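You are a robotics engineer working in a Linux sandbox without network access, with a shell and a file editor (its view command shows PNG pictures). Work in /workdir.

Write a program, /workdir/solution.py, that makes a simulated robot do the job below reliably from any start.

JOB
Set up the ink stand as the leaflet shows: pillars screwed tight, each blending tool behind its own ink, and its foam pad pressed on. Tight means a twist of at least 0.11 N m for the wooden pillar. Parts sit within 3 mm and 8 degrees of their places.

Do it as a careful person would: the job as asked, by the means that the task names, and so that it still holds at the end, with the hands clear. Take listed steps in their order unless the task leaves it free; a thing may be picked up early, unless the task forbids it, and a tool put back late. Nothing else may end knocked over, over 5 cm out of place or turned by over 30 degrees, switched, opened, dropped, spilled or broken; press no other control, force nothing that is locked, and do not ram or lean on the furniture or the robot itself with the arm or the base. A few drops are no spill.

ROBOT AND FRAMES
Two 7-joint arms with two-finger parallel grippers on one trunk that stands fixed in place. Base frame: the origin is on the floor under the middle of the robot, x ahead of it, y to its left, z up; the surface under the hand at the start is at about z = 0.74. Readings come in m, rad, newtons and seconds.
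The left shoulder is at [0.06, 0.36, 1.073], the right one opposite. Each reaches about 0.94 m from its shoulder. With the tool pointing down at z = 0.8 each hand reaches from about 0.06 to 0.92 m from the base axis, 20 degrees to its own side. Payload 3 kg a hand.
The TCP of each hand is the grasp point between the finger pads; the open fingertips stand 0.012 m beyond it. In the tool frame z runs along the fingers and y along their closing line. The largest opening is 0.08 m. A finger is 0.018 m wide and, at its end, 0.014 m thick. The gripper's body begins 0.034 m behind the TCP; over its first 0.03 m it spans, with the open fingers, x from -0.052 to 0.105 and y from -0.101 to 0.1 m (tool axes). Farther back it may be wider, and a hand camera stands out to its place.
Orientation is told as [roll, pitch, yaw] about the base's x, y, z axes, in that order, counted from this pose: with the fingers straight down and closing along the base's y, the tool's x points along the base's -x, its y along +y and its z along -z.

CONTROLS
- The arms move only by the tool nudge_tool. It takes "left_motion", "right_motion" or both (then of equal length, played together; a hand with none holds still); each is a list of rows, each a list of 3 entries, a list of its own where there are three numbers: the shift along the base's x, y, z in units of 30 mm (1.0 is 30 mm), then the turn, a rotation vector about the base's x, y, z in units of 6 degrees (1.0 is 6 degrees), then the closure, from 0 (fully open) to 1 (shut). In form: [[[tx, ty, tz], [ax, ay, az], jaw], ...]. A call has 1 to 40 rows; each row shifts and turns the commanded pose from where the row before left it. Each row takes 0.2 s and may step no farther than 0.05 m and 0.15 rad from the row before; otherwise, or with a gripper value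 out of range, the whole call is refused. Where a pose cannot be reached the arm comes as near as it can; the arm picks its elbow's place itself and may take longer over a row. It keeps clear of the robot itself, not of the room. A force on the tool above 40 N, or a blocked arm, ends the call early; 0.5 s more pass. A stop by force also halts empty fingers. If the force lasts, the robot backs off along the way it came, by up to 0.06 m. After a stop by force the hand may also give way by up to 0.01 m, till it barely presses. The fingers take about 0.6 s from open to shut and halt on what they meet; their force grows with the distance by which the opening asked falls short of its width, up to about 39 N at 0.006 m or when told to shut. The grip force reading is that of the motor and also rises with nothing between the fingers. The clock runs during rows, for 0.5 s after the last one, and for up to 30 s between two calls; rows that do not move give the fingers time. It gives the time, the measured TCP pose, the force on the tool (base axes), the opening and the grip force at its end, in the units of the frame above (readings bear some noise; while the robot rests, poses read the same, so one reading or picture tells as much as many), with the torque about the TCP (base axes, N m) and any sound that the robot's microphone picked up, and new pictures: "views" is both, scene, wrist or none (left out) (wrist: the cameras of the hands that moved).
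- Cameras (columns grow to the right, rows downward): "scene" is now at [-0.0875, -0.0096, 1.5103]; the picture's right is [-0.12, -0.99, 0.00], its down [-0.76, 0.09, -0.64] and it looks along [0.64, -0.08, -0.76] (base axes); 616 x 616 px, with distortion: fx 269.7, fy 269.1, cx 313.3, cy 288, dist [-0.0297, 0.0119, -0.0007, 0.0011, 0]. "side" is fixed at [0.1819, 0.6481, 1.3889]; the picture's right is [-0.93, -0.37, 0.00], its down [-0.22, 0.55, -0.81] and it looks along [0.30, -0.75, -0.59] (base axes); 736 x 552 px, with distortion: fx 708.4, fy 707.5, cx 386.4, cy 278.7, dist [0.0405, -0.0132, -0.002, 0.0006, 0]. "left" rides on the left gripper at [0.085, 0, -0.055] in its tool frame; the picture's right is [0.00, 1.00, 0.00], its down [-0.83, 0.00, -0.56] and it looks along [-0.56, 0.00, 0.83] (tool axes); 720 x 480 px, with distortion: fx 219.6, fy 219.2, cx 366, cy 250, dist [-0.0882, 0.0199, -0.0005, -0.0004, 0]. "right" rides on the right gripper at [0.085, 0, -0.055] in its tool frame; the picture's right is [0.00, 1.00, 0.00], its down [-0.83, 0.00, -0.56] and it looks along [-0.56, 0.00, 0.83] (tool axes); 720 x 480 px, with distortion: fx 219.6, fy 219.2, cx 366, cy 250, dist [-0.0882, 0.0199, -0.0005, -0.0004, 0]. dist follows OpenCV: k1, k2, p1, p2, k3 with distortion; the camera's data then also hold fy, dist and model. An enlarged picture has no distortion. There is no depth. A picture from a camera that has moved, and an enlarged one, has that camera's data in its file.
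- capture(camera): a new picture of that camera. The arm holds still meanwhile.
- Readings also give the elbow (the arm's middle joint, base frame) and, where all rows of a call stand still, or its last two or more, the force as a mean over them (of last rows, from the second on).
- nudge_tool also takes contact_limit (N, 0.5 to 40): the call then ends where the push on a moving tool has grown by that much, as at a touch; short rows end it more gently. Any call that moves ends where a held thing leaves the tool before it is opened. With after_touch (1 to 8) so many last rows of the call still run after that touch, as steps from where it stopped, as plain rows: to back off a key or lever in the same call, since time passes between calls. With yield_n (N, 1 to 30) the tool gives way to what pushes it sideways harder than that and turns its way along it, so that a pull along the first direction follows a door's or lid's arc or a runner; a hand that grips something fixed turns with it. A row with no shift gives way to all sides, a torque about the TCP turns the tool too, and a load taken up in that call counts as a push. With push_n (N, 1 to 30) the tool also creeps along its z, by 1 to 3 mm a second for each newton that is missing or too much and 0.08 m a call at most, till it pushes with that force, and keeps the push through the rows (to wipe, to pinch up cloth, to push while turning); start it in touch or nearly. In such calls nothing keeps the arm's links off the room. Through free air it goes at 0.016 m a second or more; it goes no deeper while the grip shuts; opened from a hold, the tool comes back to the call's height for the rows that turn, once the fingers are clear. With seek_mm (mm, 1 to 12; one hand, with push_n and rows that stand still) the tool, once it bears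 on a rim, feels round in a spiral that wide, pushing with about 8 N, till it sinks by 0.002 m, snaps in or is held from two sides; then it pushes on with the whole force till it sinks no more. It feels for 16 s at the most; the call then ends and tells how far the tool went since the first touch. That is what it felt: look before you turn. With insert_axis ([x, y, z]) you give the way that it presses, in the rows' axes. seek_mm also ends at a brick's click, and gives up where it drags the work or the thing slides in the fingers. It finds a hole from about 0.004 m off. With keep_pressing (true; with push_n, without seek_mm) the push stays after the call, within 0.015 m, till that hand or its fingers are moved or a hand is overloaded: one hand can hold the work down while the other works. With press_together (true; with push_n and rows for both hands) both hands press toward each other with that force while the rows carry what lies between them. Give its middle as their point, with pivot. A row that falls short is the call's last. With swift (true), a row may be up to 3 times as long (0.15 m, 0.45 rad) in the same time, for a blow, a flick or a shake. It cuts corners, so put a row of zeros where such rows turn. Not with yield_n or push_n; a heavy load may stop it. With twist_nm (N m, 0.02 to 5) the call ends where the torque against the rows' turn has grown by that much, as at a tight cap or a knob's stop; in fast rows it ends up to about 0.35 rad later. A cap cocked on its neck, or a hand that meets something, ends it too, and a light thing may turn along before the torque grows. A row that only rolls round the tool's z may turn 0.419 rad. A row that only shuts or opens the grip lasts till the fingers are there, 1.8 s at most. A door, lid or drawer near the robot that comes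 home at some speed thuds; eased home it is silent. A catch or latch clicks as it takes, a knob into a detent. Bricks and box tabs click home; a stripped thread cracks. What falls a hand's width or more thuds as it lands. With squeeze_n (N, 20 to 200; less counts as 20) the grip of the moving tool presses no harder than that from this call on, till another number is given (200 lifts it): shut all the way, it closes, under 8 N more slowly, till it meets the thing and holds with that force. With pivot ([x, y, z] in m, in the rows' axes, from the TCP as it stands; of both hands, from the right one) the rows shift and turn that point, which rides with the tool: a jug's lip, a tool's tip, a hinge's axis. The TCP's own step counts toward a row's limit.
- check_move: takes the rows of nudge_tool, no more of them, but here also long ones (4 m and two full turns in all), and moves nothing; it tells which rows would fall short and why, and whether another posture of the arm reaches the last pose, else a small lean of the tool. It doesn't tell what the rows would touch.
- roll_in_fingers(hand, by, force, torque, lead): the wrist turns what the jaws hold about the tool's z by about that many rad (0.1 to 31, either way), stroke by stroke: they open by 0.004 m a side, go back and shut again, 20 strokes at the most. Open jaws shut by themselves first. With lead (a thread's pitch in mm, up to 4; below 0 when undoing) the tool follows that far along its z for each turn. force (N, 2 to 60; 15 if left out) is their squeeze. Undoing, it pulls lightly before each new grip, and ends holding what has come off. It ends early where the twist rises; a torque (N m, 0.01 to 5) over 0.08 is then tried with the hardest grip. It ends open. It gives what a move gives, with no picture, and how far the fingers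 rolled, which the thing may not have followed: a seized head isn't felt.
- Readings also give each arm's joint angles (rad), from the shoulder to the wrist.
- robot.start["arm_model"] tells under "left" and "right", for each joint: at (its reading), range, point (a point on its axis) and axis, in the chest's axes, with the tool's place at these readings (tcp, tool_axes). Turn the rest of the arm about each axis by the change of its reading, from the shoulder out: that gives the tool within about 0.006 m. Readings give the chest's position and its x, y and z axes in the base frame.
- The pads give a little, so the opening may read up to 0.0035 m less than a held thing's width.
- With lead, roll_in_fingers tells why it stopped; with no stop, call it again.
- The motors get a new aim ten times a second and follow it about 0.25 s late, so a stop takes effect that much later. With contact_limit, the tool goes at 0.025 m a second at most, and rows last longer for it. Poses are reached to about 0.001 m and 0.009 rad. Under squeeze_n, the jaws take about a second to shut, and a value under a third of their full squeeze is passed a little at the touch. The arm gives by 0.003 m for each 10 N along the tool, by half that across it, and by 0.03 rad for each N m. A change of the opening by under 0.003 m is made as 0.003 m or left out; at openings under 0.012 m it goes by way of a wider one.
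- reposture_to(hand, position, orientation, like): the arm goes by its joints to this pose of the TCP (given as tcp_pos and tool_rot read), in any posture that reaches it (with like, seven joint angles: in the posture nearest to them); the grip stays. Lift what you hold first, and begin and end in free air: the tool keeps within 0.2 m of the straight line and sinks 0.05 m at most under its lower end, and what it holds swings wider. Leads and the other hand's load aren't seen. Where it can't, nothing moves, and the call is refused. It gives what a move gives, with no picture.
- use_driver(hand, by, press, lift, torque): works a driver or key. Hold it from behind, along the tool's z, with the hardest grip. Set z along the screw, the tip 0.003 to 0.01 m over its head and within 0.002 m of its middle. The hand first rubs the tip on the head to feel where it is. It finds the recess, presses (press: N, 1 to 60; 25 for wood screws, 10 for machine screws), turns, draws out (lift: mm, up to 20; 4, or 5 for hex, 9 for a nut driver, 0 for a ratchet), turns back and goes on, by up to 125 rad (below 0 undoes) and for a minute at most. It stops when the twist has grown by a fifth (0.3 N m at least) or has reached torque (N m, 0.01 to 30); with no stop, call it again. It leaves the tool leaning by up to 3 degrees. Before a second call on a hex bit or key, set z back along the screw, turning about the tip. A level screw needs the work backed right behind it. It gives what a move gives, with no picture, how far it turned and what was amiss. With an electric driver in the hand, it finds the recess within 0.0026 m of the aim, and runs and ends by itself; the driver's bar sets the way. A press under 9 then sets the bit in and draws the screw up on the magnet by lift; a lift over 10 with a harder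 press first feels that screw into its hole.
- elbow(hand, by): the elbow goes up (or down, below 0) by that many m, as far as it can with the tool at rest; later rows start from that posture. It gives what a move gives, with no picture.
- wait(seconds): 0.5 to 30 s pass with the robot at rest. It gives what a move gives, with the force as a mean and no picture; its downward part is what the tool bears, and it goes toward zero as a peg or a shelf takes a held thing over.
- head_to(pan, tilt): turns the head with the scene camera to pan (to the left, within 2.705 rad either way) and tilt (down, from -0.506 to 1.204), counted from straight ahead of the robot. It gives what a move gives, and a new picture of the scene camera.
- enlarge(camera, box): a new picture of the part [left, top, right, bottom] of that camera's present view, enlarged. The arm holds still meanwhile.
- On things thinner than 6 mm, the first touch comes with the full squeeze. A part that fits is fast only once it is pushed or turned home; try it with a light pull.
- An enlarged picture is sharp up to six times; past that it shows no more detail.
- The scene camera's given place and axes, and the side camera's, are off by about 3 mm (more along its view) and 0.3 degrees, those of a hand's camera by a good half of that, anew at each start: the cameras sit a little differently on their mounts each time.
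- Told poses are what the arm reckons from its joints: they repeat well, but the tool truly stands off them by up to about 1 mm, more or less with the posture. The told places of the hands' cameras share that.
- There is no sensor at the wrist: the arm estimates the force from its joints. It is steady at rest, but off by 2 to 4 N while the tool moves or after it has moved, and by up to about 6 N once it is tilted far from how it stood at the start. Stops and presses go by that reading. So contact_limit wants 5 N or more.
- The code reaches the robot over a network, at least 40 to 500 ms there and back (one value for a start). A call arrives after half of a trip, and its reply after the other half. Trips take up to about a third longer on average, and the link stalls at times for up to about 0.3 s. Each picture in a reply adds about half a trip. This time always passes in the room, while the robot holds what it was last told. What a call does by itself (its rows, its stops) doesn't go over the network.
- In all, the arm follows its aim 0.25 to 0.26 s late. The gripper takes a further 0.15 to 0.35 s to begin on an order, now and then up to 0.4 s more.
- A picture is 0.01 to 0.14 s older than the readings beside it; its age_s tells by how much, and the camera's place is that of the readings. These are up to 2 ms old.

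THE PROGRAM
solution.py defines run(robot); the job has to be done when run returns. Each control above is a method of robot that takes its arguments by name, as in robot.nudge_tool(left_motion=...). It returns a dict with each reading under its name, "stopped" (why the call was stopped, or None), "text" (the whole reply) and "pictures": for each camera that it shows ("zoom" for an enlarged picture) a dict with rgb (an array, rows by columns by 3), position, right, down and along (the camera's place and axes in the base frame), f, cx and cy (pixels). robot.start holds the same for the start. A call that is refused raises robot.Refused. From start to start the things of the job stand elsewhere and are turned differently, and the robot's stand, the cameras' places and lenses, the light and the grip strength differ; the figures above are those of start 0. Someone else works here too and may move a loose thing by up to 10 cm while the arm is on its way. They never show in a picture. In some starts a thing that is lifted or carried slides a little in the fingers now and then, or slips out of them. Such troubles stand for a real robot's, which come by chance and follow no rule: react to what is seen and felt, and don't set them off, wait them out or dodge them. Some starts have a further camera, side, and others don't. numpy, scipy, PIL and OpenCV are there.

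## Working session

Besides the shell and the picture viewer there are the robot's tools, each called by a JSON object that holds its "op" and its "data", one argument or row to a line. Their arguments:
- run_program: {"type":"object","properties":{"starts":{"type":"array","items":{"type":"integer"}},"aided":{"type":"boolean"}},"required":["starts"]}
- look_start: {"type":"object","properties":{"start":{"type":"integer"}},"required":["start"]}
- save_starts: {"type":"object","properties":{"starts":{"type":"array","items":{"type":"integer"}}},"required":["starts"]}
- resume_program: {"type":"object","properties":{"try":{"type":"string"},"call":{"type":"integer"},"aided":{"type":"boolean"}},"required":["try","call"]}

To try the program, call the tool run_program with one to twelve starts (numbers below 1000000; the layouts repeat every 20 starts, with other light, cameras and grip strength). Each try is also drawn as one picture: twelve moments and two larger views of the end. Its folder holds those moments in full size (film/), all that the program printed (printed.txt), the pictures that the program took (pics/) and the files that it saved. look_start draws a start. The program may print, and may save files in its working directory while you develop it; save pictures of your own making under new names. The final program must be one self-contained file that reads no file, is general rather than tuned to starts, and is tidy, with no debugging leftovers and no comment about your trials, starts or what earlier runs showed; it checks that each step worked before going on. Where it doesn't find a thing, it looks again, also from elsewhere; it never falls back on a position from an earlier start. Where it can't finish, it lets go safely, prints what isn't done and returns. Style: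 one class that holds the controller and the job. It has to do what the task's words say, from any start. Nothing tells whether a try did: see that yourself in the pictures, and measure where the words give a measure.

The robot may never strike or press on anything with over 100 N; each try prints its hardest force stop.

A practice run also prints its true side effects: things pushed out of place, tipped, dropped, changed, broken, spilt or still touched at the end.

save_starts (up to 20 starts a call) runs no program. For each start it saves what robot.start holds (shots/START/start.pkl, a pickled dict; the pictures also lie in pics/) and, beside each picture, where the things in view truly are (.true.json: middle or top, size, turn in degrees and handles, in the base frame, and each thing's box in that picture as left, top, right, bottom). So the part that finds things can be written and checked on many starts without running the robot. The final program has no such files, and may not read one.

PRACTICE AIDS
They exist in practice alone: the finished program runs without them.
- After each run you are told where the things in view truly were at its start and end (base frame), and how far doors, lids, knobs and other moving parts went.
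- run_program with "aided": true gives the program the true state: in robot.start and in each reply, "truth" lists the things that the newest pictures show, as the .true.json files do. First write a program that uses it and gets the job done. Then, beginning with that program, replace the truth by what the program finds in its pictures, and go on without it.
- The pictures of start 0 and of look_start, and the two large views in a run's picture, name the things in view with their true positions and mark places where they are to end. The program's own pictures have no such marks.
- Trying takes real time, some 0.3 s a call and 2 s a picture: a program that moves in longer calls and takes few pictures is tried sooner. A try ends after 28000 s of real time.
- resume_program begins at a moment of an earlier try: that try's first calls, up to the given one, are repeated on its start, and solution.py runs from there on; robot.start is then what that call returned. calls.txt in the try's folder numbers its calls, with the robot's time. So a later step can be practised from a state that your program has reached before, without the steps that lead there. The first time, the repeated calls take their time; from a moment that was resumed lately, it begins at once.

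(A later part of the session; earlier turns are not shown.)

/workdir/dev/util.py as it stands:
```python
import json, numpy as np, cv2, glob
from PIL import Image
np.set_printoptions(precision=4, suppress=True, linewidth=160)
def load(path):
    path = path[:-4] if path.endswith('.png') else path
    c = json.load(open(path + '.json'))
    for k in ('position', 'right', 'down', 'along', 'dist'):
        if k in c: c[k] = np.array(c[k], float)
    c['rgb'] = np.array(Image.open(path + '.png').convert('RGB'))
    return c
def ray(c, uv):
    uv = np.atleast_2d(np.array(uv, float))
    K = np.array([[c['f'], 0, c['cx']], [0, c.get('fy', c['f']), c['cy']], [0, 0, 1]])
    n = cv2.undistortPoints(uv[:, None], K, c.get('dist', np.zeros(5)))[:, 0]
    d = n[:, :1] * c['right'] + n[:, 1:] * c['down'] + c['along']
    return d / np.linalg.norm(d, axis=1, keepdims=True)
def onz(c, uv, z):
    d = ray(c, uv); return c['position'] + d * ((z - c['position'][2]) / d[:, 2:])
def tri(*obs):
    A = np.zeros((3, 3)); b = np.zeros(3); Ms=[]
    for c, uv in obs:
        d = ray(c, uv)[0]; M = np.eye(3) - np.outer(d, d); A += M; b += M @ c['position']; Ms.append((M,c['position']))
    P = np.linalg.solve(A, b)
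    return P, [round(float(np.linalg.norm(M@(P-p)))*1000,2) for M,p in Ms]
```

{"op": "run_program", "data": {
  "starts": [0,1,2,3,4,5,6,7,8,9],
  "aided": true
}}

```text
start 0: the program ran to its end; ended at 73 s after 50 calls; force stops 0; side effects: none; picture: runs/006_start0/film.png
truly, at the start (base frame, m): five hole rail middle [0.655, -0.08, 0.764], turned -90.0 degrees; brown ink cube middle [0.38, -0.335, 0.755], turned -170.0 degrees; brown blending tool middle [0.59, 0.175, 0.793], turned -90.0 degrees; brown foam pad middle [0.505, 0.19, 0.755], turned -90.0 degrees; blue ink cube middle [0.38, -0.217, 0.755], turned -93.0 degrees; blue blending tool middle [0.65, 0.15, 0.793], turned -90.0 degrees; blue foam pad middle [0.435, 0.22, 0.755], turned -90.0 degrees; green ink cube middle [0.567, -0.396, 0.76], turned -127.0 degrees; green blending tool middle [0.65, 0.2, 0.793], turned -90.0 degrees; green foam pad middle [0.505, 0.25, 0.755], turned -90.0 degrees; red ink cube middle [0.443, -0.263, 0.76], turned -93.0 degrees; red blending tool middle [0.59, 0.225, 0.793], turned -90.0 degrees; red foam pad middle [0.435, 0.16, 0.755], turned -90.0 degrees; yellow ink cube middle [0.399, -0.445, 0.76], turned -79.0 degrees; yellow blending tool middle [0.65, 0.25, 0.793], turned -90.0 degrees; yellow foam pad middle [0.525, 0.118, 0.755], turned 101.0 degrees
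truly, at the end (base frame, m): five hole rail middle [0.655, -0.08, 0.764], turned -90.0 degrees; brown ink cube middle [0.38, -0.335, 0.755], turned -170.0 degrees; brown blending tool middle [0.59, 0.175, 0.793], turned -90.0 degrees; brown foam pad middle [0.505, 0.19, 0.755], turned -90.0 degrees; blue ink cube middle [0.38, -0.217, 0.755], turned -93.0 degrees; blue blending tool middle [0.65, 0.15, 0.793], turned -90.0 degrees; blue foam pad middle [0.435, 0.22, 0.755], turned -90.0 degrees; green ink cube middle [0.567, -0.396, 0.76], turned -127.0 degrees; green blending tool middle [0.65, 0.2, 0.793], turned -90.0 degrees; green foam pad middle [0.505, 0.25, 0.755], turned -90.0 degrees; red ink cube middle [0.443, -0.263, 0.76], turned -93.0 degrees; red blending tool middle [0.59, 0.225, 0.793], turned -90.0 degrees; red foam pad middle [0.435, 0.16, 0.755], turned -90.0 degrees; yellow ink cube middle [0.399, -0.445, 0.76], turned -79.0 degrees; yellow blending tool middle [0.65, 0.25, 0.793], turned -90.0 degrees; yellow foam pad middle [0.525, 0.118, 0.755], turned 101.0 degrees

start 1: the program ran to its end; ended at 71 s after 50 calls; force stops 0; side effects: none; picture: runs/006_start1/film.png
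truly, at the start (base frame, m): five hole rail middle [0.655, -0.03, 0.764], turned -90.0 degrees; brown ink cube middle [0.422, -0.095, 0.76], turned 153.0 degrees; brown blending tool middle [0.59, 0.225, 0.793], turned -90.0 degrees; brown foam pad middle [0.505, 0.24, 0.755], turned -90.0 degrees; blue ink cube middle [0.552, -0.304, 0.76], turned 82.0 degrees; blue blending tool middle [0.65, 0.2, 0.793], turned -90.0 degrees; blue foam pad middle [0.435, 0.27, 0.755], turned -90.0 degrees; green ink cube middle [0.574, -0.36, 0.76], turned 72.0 degrees; green blending tool middle [0.65, 0.25, 0.793], turned -90.0 degrees; green foam pad middle [0.505, 0.3, 0.755], turned -90.0 degrees; red ink cube middle [0.383, -0.329, 0.756], turned -60.0 degrees; red blending tool middle [0.59, 0.275, 0.793], turned -90.0 degrees; red foam pad middle [0.435, 0.21, 0.755], turned -90.0 degrees; yellow ink cube middle [0.628, -0.278, 0.76], turned 105.0 degrees; yellow blending tool middle [0.65, 0.3, 0.793], turned -90.0 degrees; yellow foam pad middle [0.505, 0.18, 0.755], turned -90.0 degrees
truly, at the end (base frame, m): five hole rail middle [0.655, -0.03, 0.764], turned -90.0 degrees; brown ink cube middle [0.422, -0.095, 0.76], turned 153.0 degrees; brown blending tool middle [0.59, 0.225, 0.793], turned -90.0 degrees; brown foam pad middle [0.505, 0.24, 0.755], turned -90.0 degrees; blue ink cube middle [0.552, -0.304, 0.76], turned 82.0 degrees; blue blending tool middle [0.65, 0.2, 0.793], turned -90.0 degrees; blue foam pad middle [0.435, 0.27, 0.755], turned -90.0 degrees; green ink cube middle [0.574, -0.36, 0.76], turned 72.0 degrees; green blending tool middle [0.65, 0.25, 0.793], turned -90.0 degrees; green foam pad middle [0.505, 0.3, 0.755], turned -90.0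 degrees; red ink cube middle [0.383, -0.329, 0.756], turned -60.0 degrees; red blending tool middle [0.59, 0.275, 0.793], turned -90.0 degrees; red foam pad middle [0.435, 0.21, 0.755], turned -90.0 degrees; yellow ink cube middle [0.628, -0.278, 0.76], turned 105.0 degrees; yellow blending tool middle [0.65, 0.3, 0.793], turned -90.0 degrees; yellow foam pad middle [0.505, 0.18, 0.755], turned -90.0 degrees

start 2: the program ran to its end; ended at 76 s after 50 calls; force stops 0; side effects: none; picture: runs/006_start2/film.png
truly, at the start (base frame, m): five hole rail middle [0.705, 0.02, 0.764], turned -90.0 degrees; brown ink cube middle [0.584, -0.163, 0.76], turned 100.0 degrees; brown blending tool middle [0.64, 0.275, 0.793], turned -90.0 degrees; brown foam pad middle [0.555, 0.29, 0.755], turned -90.0 degrees; blue ink cube middle [0.466, -0.159, 0.76], turned -51.0 degrees; blue blending tool middle [0.7, 0.25, 0.793], turned -90.0 degrees; blue foam pad middle [0.485, 0.32, 0.755], turned -90.0 degrees; green ink cube middle [0.432, -0.259, 0.755], turned -2.0 degrees; green blending tool middle [0.7, 0.3, 0.793], turned -90.0 degrees; green foam pad middle [0.555, 0.35, 0.755], turned -90.0 degrees; red ink cube middle [0.543, -0.25, 0.76], turned -77.0 degrees; red blending tool middle [0.64, 0.325, 0.793], turned -90.0 degrees; red foam pad middle [0.485, 0.26, 0.755], turned -90.0 degrees; yellow ink cube middle [0.667, -0.162, 0.76], turned -90.0 degrees; yellow blending tool middle [0.7, 0.35, 0.793], turned -90.0 degrees; yellow foam pad middle [0.548, 0.224, 0.755], turned -166.0 degrees
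truly, at the end (base frame, m): five hole rail middle [0.705, 0.02, 0.764], turned -90.0 degrees; brown ink cube middle [0.584, -0.163, 0.76], turned 100.0 degrees; brown blending tool middle [0.64, 0.275, 0.793], turned -90.0 degrees; brown foam pad middle [0.555, 0.29, 0.755], turned -90.0 degrees; blue ink cube middle [0.466, -0.159, 0.76], turned -51.0 degrees; blue blending tool middle [0.7, 0.25, 0.793], turned -90.0 degrees; blue foam pad middle [0.485, 0.32, 0.755], turned -90.0 degrees; green ink cube middle [0.432, -0.259, 0.755], turned -2.0 degrees; green blending tool middle [0.7, 0.3, 0.793], turned -90.0 degrees; green foam pad middle [0.555, 0.35, 0.755], turned -90.0 degrees; red ink cube middle [0.543, -0.25, 0.76], turned -77.0 degrees; red blending tool middle [0.64, 0.325, 0.793], turned -90.0 degrees; red foam pad middle [0.485, 0.26, 0.755], turned -90.0 degrees; yellow ink cube middle [0.667, -0.162, 0.76], turned -90.0 degrees; yellow blending tool middle [0.7, 0.35, 0.793], turned -90.0 degrees; yellow foam pad middle [0.548, 0.224, 0.755], turned -166.0 degrees

start 3: the program ran to its end; ended at 71 s after 50 calls; force stops 0; side effects: none; picture: runs/006_start3/film.png
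truly, at the start (base frame, m): five hole rail middle [0.655, 0.02, 0.764], turned -90.0 degrees; brown ink cube middle [0.409, 0.081, 0.76], turned 151.0 degrees; brown blending tool middle [0.59, 0.275, 0.793], turned -90.0 degrees; brown foam pad middle [0.505, 0.29, 0.755], turned -90.0 degrees; blue ink cube middle [0.381, 0.006, 0.755], turned -84.0 degrees; blue blending tool middle [0.65, 0.25, 0.793], turned -90.0 degrees; blue foam pad middle [0.435, 0.32, 0.755], turned -90.0 degrees; green ink cube middle [0.384, -0.145, 0.757], turned 52.0 degrees; green blending tool middle [0.65, 0.3, 0.793], turned -90.0 degrees; green foam pad middle [0.514, 0.359, 0.755], turned 73.0 degrees; red ink cube middle [0.676, -0.341, 0.76], turned 54.0 degrees; red blending tool middle [0.59, 0.325, 0.793], turned -90.0 degrees; red foam pad middle [0.426, 0.272, 0.755], turned -15.0 degrees; yellow ink cube middle [0.558, -0.319, 0.76], turned -147.0 degrees; yellow blending tool middle [0.65, 0.35, 0.793], turned -90.0 degrees; yellow foam pad middle [0.505, 0.23, 0.755], turned -90.0 degrees
truly, at the end (base frame, m): five hole rail middle [0.655, 0.02, 0.764], turned -90.0 degrees; brown ink cube middle [0.409, 0.081, 0.76], turned 151.0 degrees; brown blending tool middle [0.59, 0.275, 0.793], turned -90.0 degrees; brown foam pad middle [0.505, 0.29, 0.755], turned -90.0 degrees; blue ink cube middle [0.381, 0.006, 0.755], turned -84.0 degrees; blue blending tool middle [0.65, 0.25, 0.793], turned -90.0 degrees; blue foam pad middle [0.435, 0.32, 0.755], turned -90.0 degrees; green ink cube middle [0.384, -0.145, 0.757], turned 52.0 degrees; green blending tool middle [0.65, 0.3, 0.793], turned -90.0 degrees; green foam pad middle [0.514, 0.359, 0.755], turned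 73.0 degrees; red ink cube middle [0.676, -0.341, 0.76], turned 54.0 degrees; red blending tool middle [0.59, 0.325, 0.793], turned -90.0 degrees; red foam pad middle [0.426, 0.272, 0.755], turned -15.0 degrees; yellow ink cube middle [0.558, -0.319, 0.76], turned -147.0 degrees; yellow blending tool middle [0.65, 0.35, 0.793], turned -90.0 degrees; yellow foam pad middle [0.505, 0.23, 0.755], turned -90.0 degrees

start 4: the program ran to its end; ended at 86 s after 50 calls; force stops 0; side effects: none; picture: runs/006_start4/film.png
truly, at the start (base frame, m): five hole rail middle [0.555, 0.02, 0.764], turned -90.0 degrees; brown ink cube middle [0.283, 0.023, 0.755], turned 93.0 degrees; brown blending tool middle [0.49, 0.275, 0.793], turned -90.0 degrees; brown foam pad middle [0.389, 0.28, 0.755], turned 163.0 degrees; blue ink cube middle [0.361, -0.223, 0.76], turned -88.0 degrees; blue blending tool middle [0.55, 0.25, 0.793], turned -90.0 degrees; blue foam pad middle [0.335, 0.32, 0.755], turned -90.0 degrees; green ink cube middle [0.486, -0.343, 0.76], turned 112.0 degrees; green blending tool middle [0.55, 0.3, 0.793], turned -90.0 degrees; green foam pad middle [0.405, 0.35, 0.755], turned -90.0 degrees; red ink cube middle [0.579, -0.265, 0.76], turned 79.0 degrees; red blending tool middle [0.49, 0.325, 0.793], turned -90.0 degrees; red foam pad middle [0.335, 0.26, 0.755], turned -90.0 degrees; yellow ink cube middle [0.496, -0.241, 0.76], turned 177.0 degrees; yellow blending tool middle [0.55, 0.35, 0.793], turned -90.0 degrees; yellow foam pad middle [0.405, 0.23, 0.755], turned -90.0 degrees
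truly, at the end (base frame, m): five hole rail middle [0.555, 0.02, 0.764], turned -90.0 degrees; brown ink cube middle [0.283, 0.023, 0.755], turned 93.0 degrees; brown blending tool middle [0.49, 0.275, 0.793], turned -90.0 degrees; brown foam pad middle [0.389, 0.28, 0.755], turned 163.0 degrees; blue ink cube middle [0.361, -0.223, 0.76], turned -88.0 degrees; blue blending tool middle [0.55, 0.25, 0.793], turned -90.0 degrees; blue foam pad middle [0.335, 0.32, 0.755], turned -90.0 degrees; green ink cube middle [0.486, -0.343, 0.76], turned 112.0 degrees; green blending tool middle [0.55, 0.3, 0.793], turned -90.0 degrees; green foam pad middle [0.405, 0.35, 0.755], turned -90.0 degrees; red ink cube middle [0.579, -0.265, 0.76], turned 79.0 degrees; red blending tool middle [0.49, 0.325, 0.793], turned -90.0 degrees; red foam pad middle [0.335, 0.26, 0.755], turned -90.0 degrees; yellow ink cube middle [0.496, -0.241, 0.76], turned 177.0 degrees; yellow blending tool middle [0.55, 0.35, 0.793], turned -90.0 degrees; yellow foam pad middle [0.405, 0.23, 0.755], turned -90.0 degrees

start 5: the program ran to its end; ended at 71 s after 50 calls; force stops 0; side effects: none; picture: runs/006_start5/film.png
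truly, at the start (base frame, m): five hole rail middle [0.705, -0.08, 0.764], turned -90.0 degrees; brown ink cube middle [0.56, -0.423, 0.76], turned -173.0 degrees; brown blending tool middle [0.64, 0.175, 0.793], turned -90.0 degrees; brown foam pad middle [0.555, 0.19, 0.755], turned -90.0 degrees; blue ink cube middle [0.638, -0.459, 0.757], turned 52.0 degrees; blue blending tool middle [0.7, 0.15, 0.793], turned -90.0 degrees; blue foam pad middle [0.485, 0.22, 0.755], turned -90.0 degrees; green ink cube middle [0.477, -0.189, 0.76], turned -15.0 degrees; green blending tool middle [0.7, 0.2, 0.793], turned -90.0 degrees; green foam pad middle [0.539, 0.247, 0.755], turned -76.0 degrees; red ink cube middle [0.66, -0.356, 0.76], turned 117.0 degrees; red blending tool middle [0.64, 0.225, 0.793], turned -90.0 degrees; red foam pad middle [0.485, 0.16, 0.755], turned -90.0 degrees; yellow ink cube middle [0.491, -0.441, 0.76], turned -71.0 degrees; yellow blending tool middle [0.7, 0.25, 0.793], turned -90.0 degrees; yellow foam pad middle [0.555, 0.13, 0.755], turned -90.0 degrees
truly, at the end (base frame, m): five hole rail middle [0.705, -0.08, 0.764], turned -90.0 degrees; brown ink cube middle [0.56, -0.423, 0.76], turned -173.0 degrees; brown blending tool middle [0.64, 0.175, 0.793], turned -90.0 degrees; brown foam pad middle [0.555, 0.19, 0.755], turned -90.0 degrees; blue ink cube middle [0.638, -0.459, 0.757], turned 52.0 degrees; blue blending tool middle [0.7, 0.15, 0.793], turned -90.0 degrees; blue foam pad middle [0.485, 0.22, 0.755], turned -90.0 degrees; green ink cube middle [0.477, -0.189, 0.76], turned -15.0 degrees; green blending tool middle [0.7, 0.2, 0.793], turned -90.0 degrees; green foam pad middle [0.539, 0.247, 0.755], turned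 -76.0 degrees; red ink cube middle [0.66, -0.356, 0.76], turned 117.0 degrees; red blending tool middle [0.64, 0.225, 0.793], turned -90.0 degrees; red foam pad middle [0.485, 0.16, 0.755], turned -90.0 degrees; yellow ink cube middle [0.491, -0.441, 0.76], turned -71.0 degrees; yellow blending tool middle [0.7, 0.25, 0.793], turned -90.0 degrees; yellow foam pad middle [0.555, 0.13, 0.755], turned -90.0 degrees
short left [ 0.6030368  -0.1180368   0.85223052] [ 0.5966 -0.1156  0.8561] None

start 6: the program ran to its end; ended at 71 s after 50 calls; force stops 0; side effects: none; picture: runs/006_start6/film.png
truly, at the start (base frame, m): five hole rail middle [0.605, -0.08, 0.764], turned -90.0 degrees; brown ink cube middle [0.377, -0.057, 0.76], turned 64.0 degrees; brown blending tool middle [0.54, 0.175, 0.793], turned -90.0 degrees; brown foam pad middle [0.456, 0.2, 0.755], turned 22.0 degrees; blue ink cube middle [0.346, -0.435, 0.76], turned 41.0 degrees; blue blending tool middle [0.6, 0.15, 0.793], turned -90.0 degrees; blue foam pad middle [0.385, 0.22, 0.755], turned -90.0 degrees; green ink cube middle [0.365, -0.31, 0.76], turned -61.0 degrees; green blending tool middle [0.6, 0.2, 0.793], turned -90.0 degrees; green foam pad middle [0.455, 0.25, 0.755], turned -90.0 degrees; red ink cube middle [0.573, -0.326, 0.76], turned -118.0 degrees; red blending tool middle [0.54, 0.225, 0.793], turned -90.0 degrees; red foam pad middle [0.385, 0.16, 0.755], turned -90.0 degrees; yellow ink cube middle [0.406, -0.436, 0.76], turned -68.0 degrees; yellow blending tool middle [0.6, 0.25, 0.793], turned -90.0 degrees; yellow foam pad middle [0.468, 0.135, 0.755], turned -78.0 degrees
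truly, at the end (base frame, m): five hole rail middle [0.605, -0.08, 0.764], turned -90.0 degrees; brown ink cube middle [0.377, -0.057, 0.76], turned 64.0 degrees; brown blending tool middle [0.54, 0.175, 0.793], turned -90.0 degrees; brown foam pad middle [0.456, 0.2, 0.755], turned 22.0 degrees; blue ink cube middle [0.346, -0.435, 0.76], turned 41.0 degrees; blue blending tool middle [0.6, 0.15, 0.793], turned -90.0 degrees; blue foam pad middle [0.385, 0.22, 0.755], turned -90.0 degrees; green ink cube middle [0.365, -0.31, 0.76], turned -61.0 degrees; green blending tool middle [0.6, 0.2, 0.793], turned -90.0 degrees; green foam pad middle [0.455, 0.25, 0.755], turned -90.0 degrees; red ink cube middle [0.573, -0.326, 0.76], turned -118.0 degrees; red blending tool middle [0.54, 0.225, 0.793], turned -90.0 degrees; red foam pad middle [0.385, 0.16, 0.755], turned -90.0 degrees; yellow ink cube middle [0.406, -0.436, 0.76], turned -68.0 degrees; yellow blending tool middle [0.6, 0.25, 0.793], turned -90.0 degrees; yellow foam pad middle [0.468, 0.135, 0.755], turned -78.0 degrees

start 7: the program ran to its end; ended at 70 s after 50 calls; force stops 0; side effects: none; picture: runs/006_start7/film.png
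truly, at the start (base frame, m): five hole rail middle [0.555, -0.08, 0.764], turned -90.0 degrees; brown ink cube middle [0.337, -0.292, 0.76], turned 170.0 degrees; brown blending tool middle [0.49, 0.175, 0.793], turned -90.0 degrees; brown foam pad middle [0.422, 0.185, 0.755], turned 116.0 degrees; blue ink cube middle [0.324, -0.055, 0.76], turned -167.0 degrees; blue blending tool middle [0.55, 0.15, 0.793], turned -90.0 degrees; blue foam pad middle [0.335, 0.22, 0.755], turned -90.0 degrees; green ink cube middle [0.485, -0.463, 0.755], turned 90.0 degrees; green blending tool middle [0.55, 0.2, 0.793], turned -90.0 degrees; green foam pad middle [0.405, 0.25, 0.755], turned -90.0 degrees; red ink cube middle [0.299, -0.111, 0.76], turned -18.0 degrees; red blending tool middle [0.49, 0.225, 0.793], turned -90.0 degrees; red foam pad middle [0.335, 0.16, 0.755], turned -90.0 degrees; yellow ink cube middle [0.362, -0.44, 0.76], turned 57.0 degrees; yellow blending tool middle [0.55, 0.25, 0.793], turned -90.0 degrees; yellow foam pad middle [0.417, 0.117, 0.755], turned 77.0 degrees
truly, at the end (base frame, m): five hole rail middle [0.555, -0.08, 0.764], turned -90.0 degrees; brown ink cube middle [0.337, -0.292, 0.76], turned 170.0 degrees; brown blending tool middle [0.49, 0.175, 0.793], turned -90.0 degrees; brown foam pad middle [0.422, 0.185, 0.755], turned 116.0 degrees; blue ink cube middle [0.324, -0.055, 0.76], turned -167.0 degrees; blue blending tool middle [0.55, 0.15, 0.793], turned -90.0 degrees; blue foam pad middle [0.335, 0.22, 0.755], turned -90.0 degrees; green ink cube middle [0.485, -0.463, 0.755], turned 90.0 degrees; green blending tool middle [0.55, 0.2, 0.793], turned -90.0 degrees; green foam pad middle [0.405, 0.25, 0.755],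 turned -90.0 degrees; red ink cube middle [0.299, -0.111, 0.76], turned -18.0 degrees; red blending tool middle [0.49, 0.225, 0.793], turned -90.0 degrees; red foam pad middle [0.335, 0.16, 0.755], turned -90.0 degrees; yellow ink cube middle [0.362, -0.44, 0.76], turned 57.0 degrees; yellow blending tool middle [0.55, 0.25, 0.793], turned -90.0 degrees; yellow foam pad middle [0.417, 0.117, 0.755], turned 77.0 degrees

start 8: the program ran to its end; ended at 83 s after 50 calls; force stops 0; side effects: none; picture: runs/006_start8/film.png
truly, at the start (base frame, m): five hole rail middle [0.555, -0.03, 0.764], turned -90.0 degrees; brown ink cube middle [0.489, -0.332, 0.76], turned -178.0 degrees; brown blending tool middle [0.49, 0.225, 0.793], turned -90.0 degrees; brown foam pad middle [0.405, 0.24, 0.755], turned -90.0 degrees; blue ink cube middle [0.313, -0.149, 0.76], turned -15.0 degrees; blue blending tool middle [0.55, 0.2, 0.793], turned -90.0 degrees; blue foam pad middle [0.349, 0.265, 0.755], turned -45.0 degrees; green ink cube middle [0.344, -0.372, 0.76], turned -90.0 degrees; green blending tool middle [0.55, 0.25, 0.793], turned -90.0 degrees; green foam pad middle [0.405, 0.3, 0.755], turned -90.0 degrees; red ink cube middle [0.566, -0.347, 0.76], turned 166.0 degrees; red blending tool middle [0.49, 0.275, 0.793], turned -90.0 degrees; red foam pad middle [0.335, 0.21, 0.755], turned -90.0 degrees; yellow ink cube middle [0.294, -0.413, 0.755], turned -116.0 degrees; yellow blending tool middle [0.55, 0.3, 0.793], turned -90.0 degrees; yellow foam pad middle [0.405, 0.18, 0.755], turned -90.0 degrees
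truly, at the end (base frame, m): five hole rail middle [0.555, -0.03, 0.764], turned -90.0 degrees; brown ink cube middle [0.489, -0.332, 0.76], turned -178.0 degrees; brown blending tool middle [0.49, 0.225, 0.793], turned -90.0 degrees; brown foam pad middle [0.405, 0.24, 0.755], turned -90.0 degrees; blue ink cube middle [0.313, -0.149, 0.76], turned -15.0 degrees; blue blending tool middle [0.55, 0.2, 0.793], turned -90.0 degrees; blue foam pad middle [0.349, 0.265, 0.755], turned -45.0 degrees; green ink cube middle [0.344, -0.372, 0.76], turned -90.0 degrees; green blending tool middle [0.55, 0.25, 0.793], turned -90.0 degrees; green foam pad middle [0.405, 0.3, 0.755], turned -90.0 degrees; red ink cube middle [0.566, -0.347, 0.76], turned 166.0 degrees; red blending tool middle [0.49, 0.275, 0.793], turned -90.0 degrees; red foam pad middle [0.335, 0.21, 0.755], turned -90.0 degrees; yellow ink cube middle [0.294, -0.413, 0.755], turned -116.0 degrees; yellow blending tool middle [0.55, 0.3, 0.793], turned -90.0 degrees; yellow foam pad middle [0.405, 0.18, 0.755], turned -90.0 degrees
short right [np.float64(0.294), np.float64(-0.413), 0.85] [ 0.3142 -0.4046  0.8495] None

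start 9: the program ran to its end; ended at 88 s after 50 calls; force stops 0; side effects: none; picture: runs/006_start9/film.png
truly, at the start (base frame, m): five hole rail middle [0.655, 0.02, 0.764], turned -90.0 degrees; brown ink cube middle [0.382, -0.106, 0.755], turned 176.0 degrees; brown blending tool middle [0.59, 0.275, 0.793], turned -90.0 degrees; brown foam pad middle [0.488, 0.292, 0.755], turned -171.0 degrees; blue ink cube middle [0.43, 0.073, 0.76], turned -84.0 degrees; blue blending tool middle [0.65, 0.25, 0.793], turned -90.0 degrees; blue foam pad middle [0.435, 0.32, 0.755], turned -90.0 degrees; green ink cube middle [0.639, -0.336, 0.76], turned 19.0 degrees; green blending tool middle [0.65, 0.3, 0.793], turned -90.0 degrees; green foam pad middle [0.505, 0.35, 0.755], turned -90.0 degrees; red ink cube middle [0.536, -0.242, 0.76], turned -134.0 degrees; red blending tool middle [0.59, 0.325, 0.793], turned -90.0 degrees; red foam pad middle [0.435, 0.26, 0.755], turned -90.0 degrees; yellow ink cube middle [0.439, -0.309, 0.76], turned -10.0 degrees; yellow blending tool middle [0.65, 0.35, 0.793], turned -90.0 degrees; yellow foam pad middle [0.487, 0.242, 0.755], turned 102.0 degrees
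truly, at the end (base frame, m): five hole rail middle [0.655, 0.02, 0.764], turned -90.0 degrees; brown ink cube middle [0.382, -0.106, 0.755], turned 176.0 degrees; brown blending tool middle [0.59, 0.275, 0.793], turned -90.0 degrees; brown foam pad middle [0.488, 0.292, 0.755], turned -171.0 degrees; blue ink cube middle [0.43, 0.073, 0.76], turned -84.0 degrees; blue blending tool middle [0.65, 0.25, 0.793], turned -90.0 degrees; blue foam pad middle [0.435, 0.32, 0.755], turned -90.0 degrees; green ink cube middle [0.639, -0.336, 0.76], turned 19.0 degrees; green blending tool middle [0.65, 0.3, 0.793], turned -90.0 degrees; green foam pad middle [0.505, 0.35, 0.755], turned -90.0 degrees; red ink cube middle [0.536, -0.242, 0.76], turned -134.0 degrees; red blending tool middle [0.59, 0.325, 0.793], turned -90.0 degrees; red foam pad middle [0.435, 0.26, 0.755], turned -90.0 degrees; yellow ink cube middle [0.439, -0.309, 0.76], turned -10.0 degrees; yellow blending tool middle [0.65, 0.35, 0.793], turned -90.0 degrees; yellow foam pad middle [0.487, 0.242, 0.755], turned 102.0 degrees
```

```bash
cd /workdir; ls runs/006_start0; cat >> dev/util.py <<'EOF'
import pickle
def loadlog(d):
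    log = pickle.load(open(d + '/log.pkl', 'rb'))
    for v in log.values(): v['rgb'] = cv2.imdecode(v['rgb'], 1)
    return log, json.load(open(d + '/truth.json'))
def mont(ims, cols, out='pics/m.png', sc=1.0, labels=None):
    ims = [cv2.resize(np.ascontiguousarray(i), None, fx=sc, fy=sc, interpolation=cv2.INTER_AREA) for i in ims]
    h = max(i.shape[0] for i in ims); w = max(i.shape[1] for i in ims)
    W = np.zeros((h * ((len(ims) + cols - 1) // cols), w * cols, 3), np.uint8)
    for k, i in enumerate(ims):
        if i.ndim == 2: i = np.dstack([i] * 3)
        if labels: cv2.putText(i, str(labels[k]), (2, 12), 0, 0.45, (255, 0, 255), 1)
        W[k // cols * h:k // cols * h + i.shape[0], k % cols * w:k % cols * w + i.shape[1]] = i
    Image.fromarray(W).save(out)
EOF
cat > /tmp/a.py <<'EOF'
import sys; sys.path.insert(0,'dev')
from util import *
log,T=loadlog('runs/006_start6')
ks=[k for k in log if k not in('scene','cal_left_1','cal_left_2','cal_left_3')]
mont([log[k]['rgb'] for k in ks],4,sc=0.6,labels=ks)
EOF
python3 /tmp/a.py
```

```text
calls.txt
film
film.png
log.pkl
pics
printed.txt
solution.py
truth.json
```

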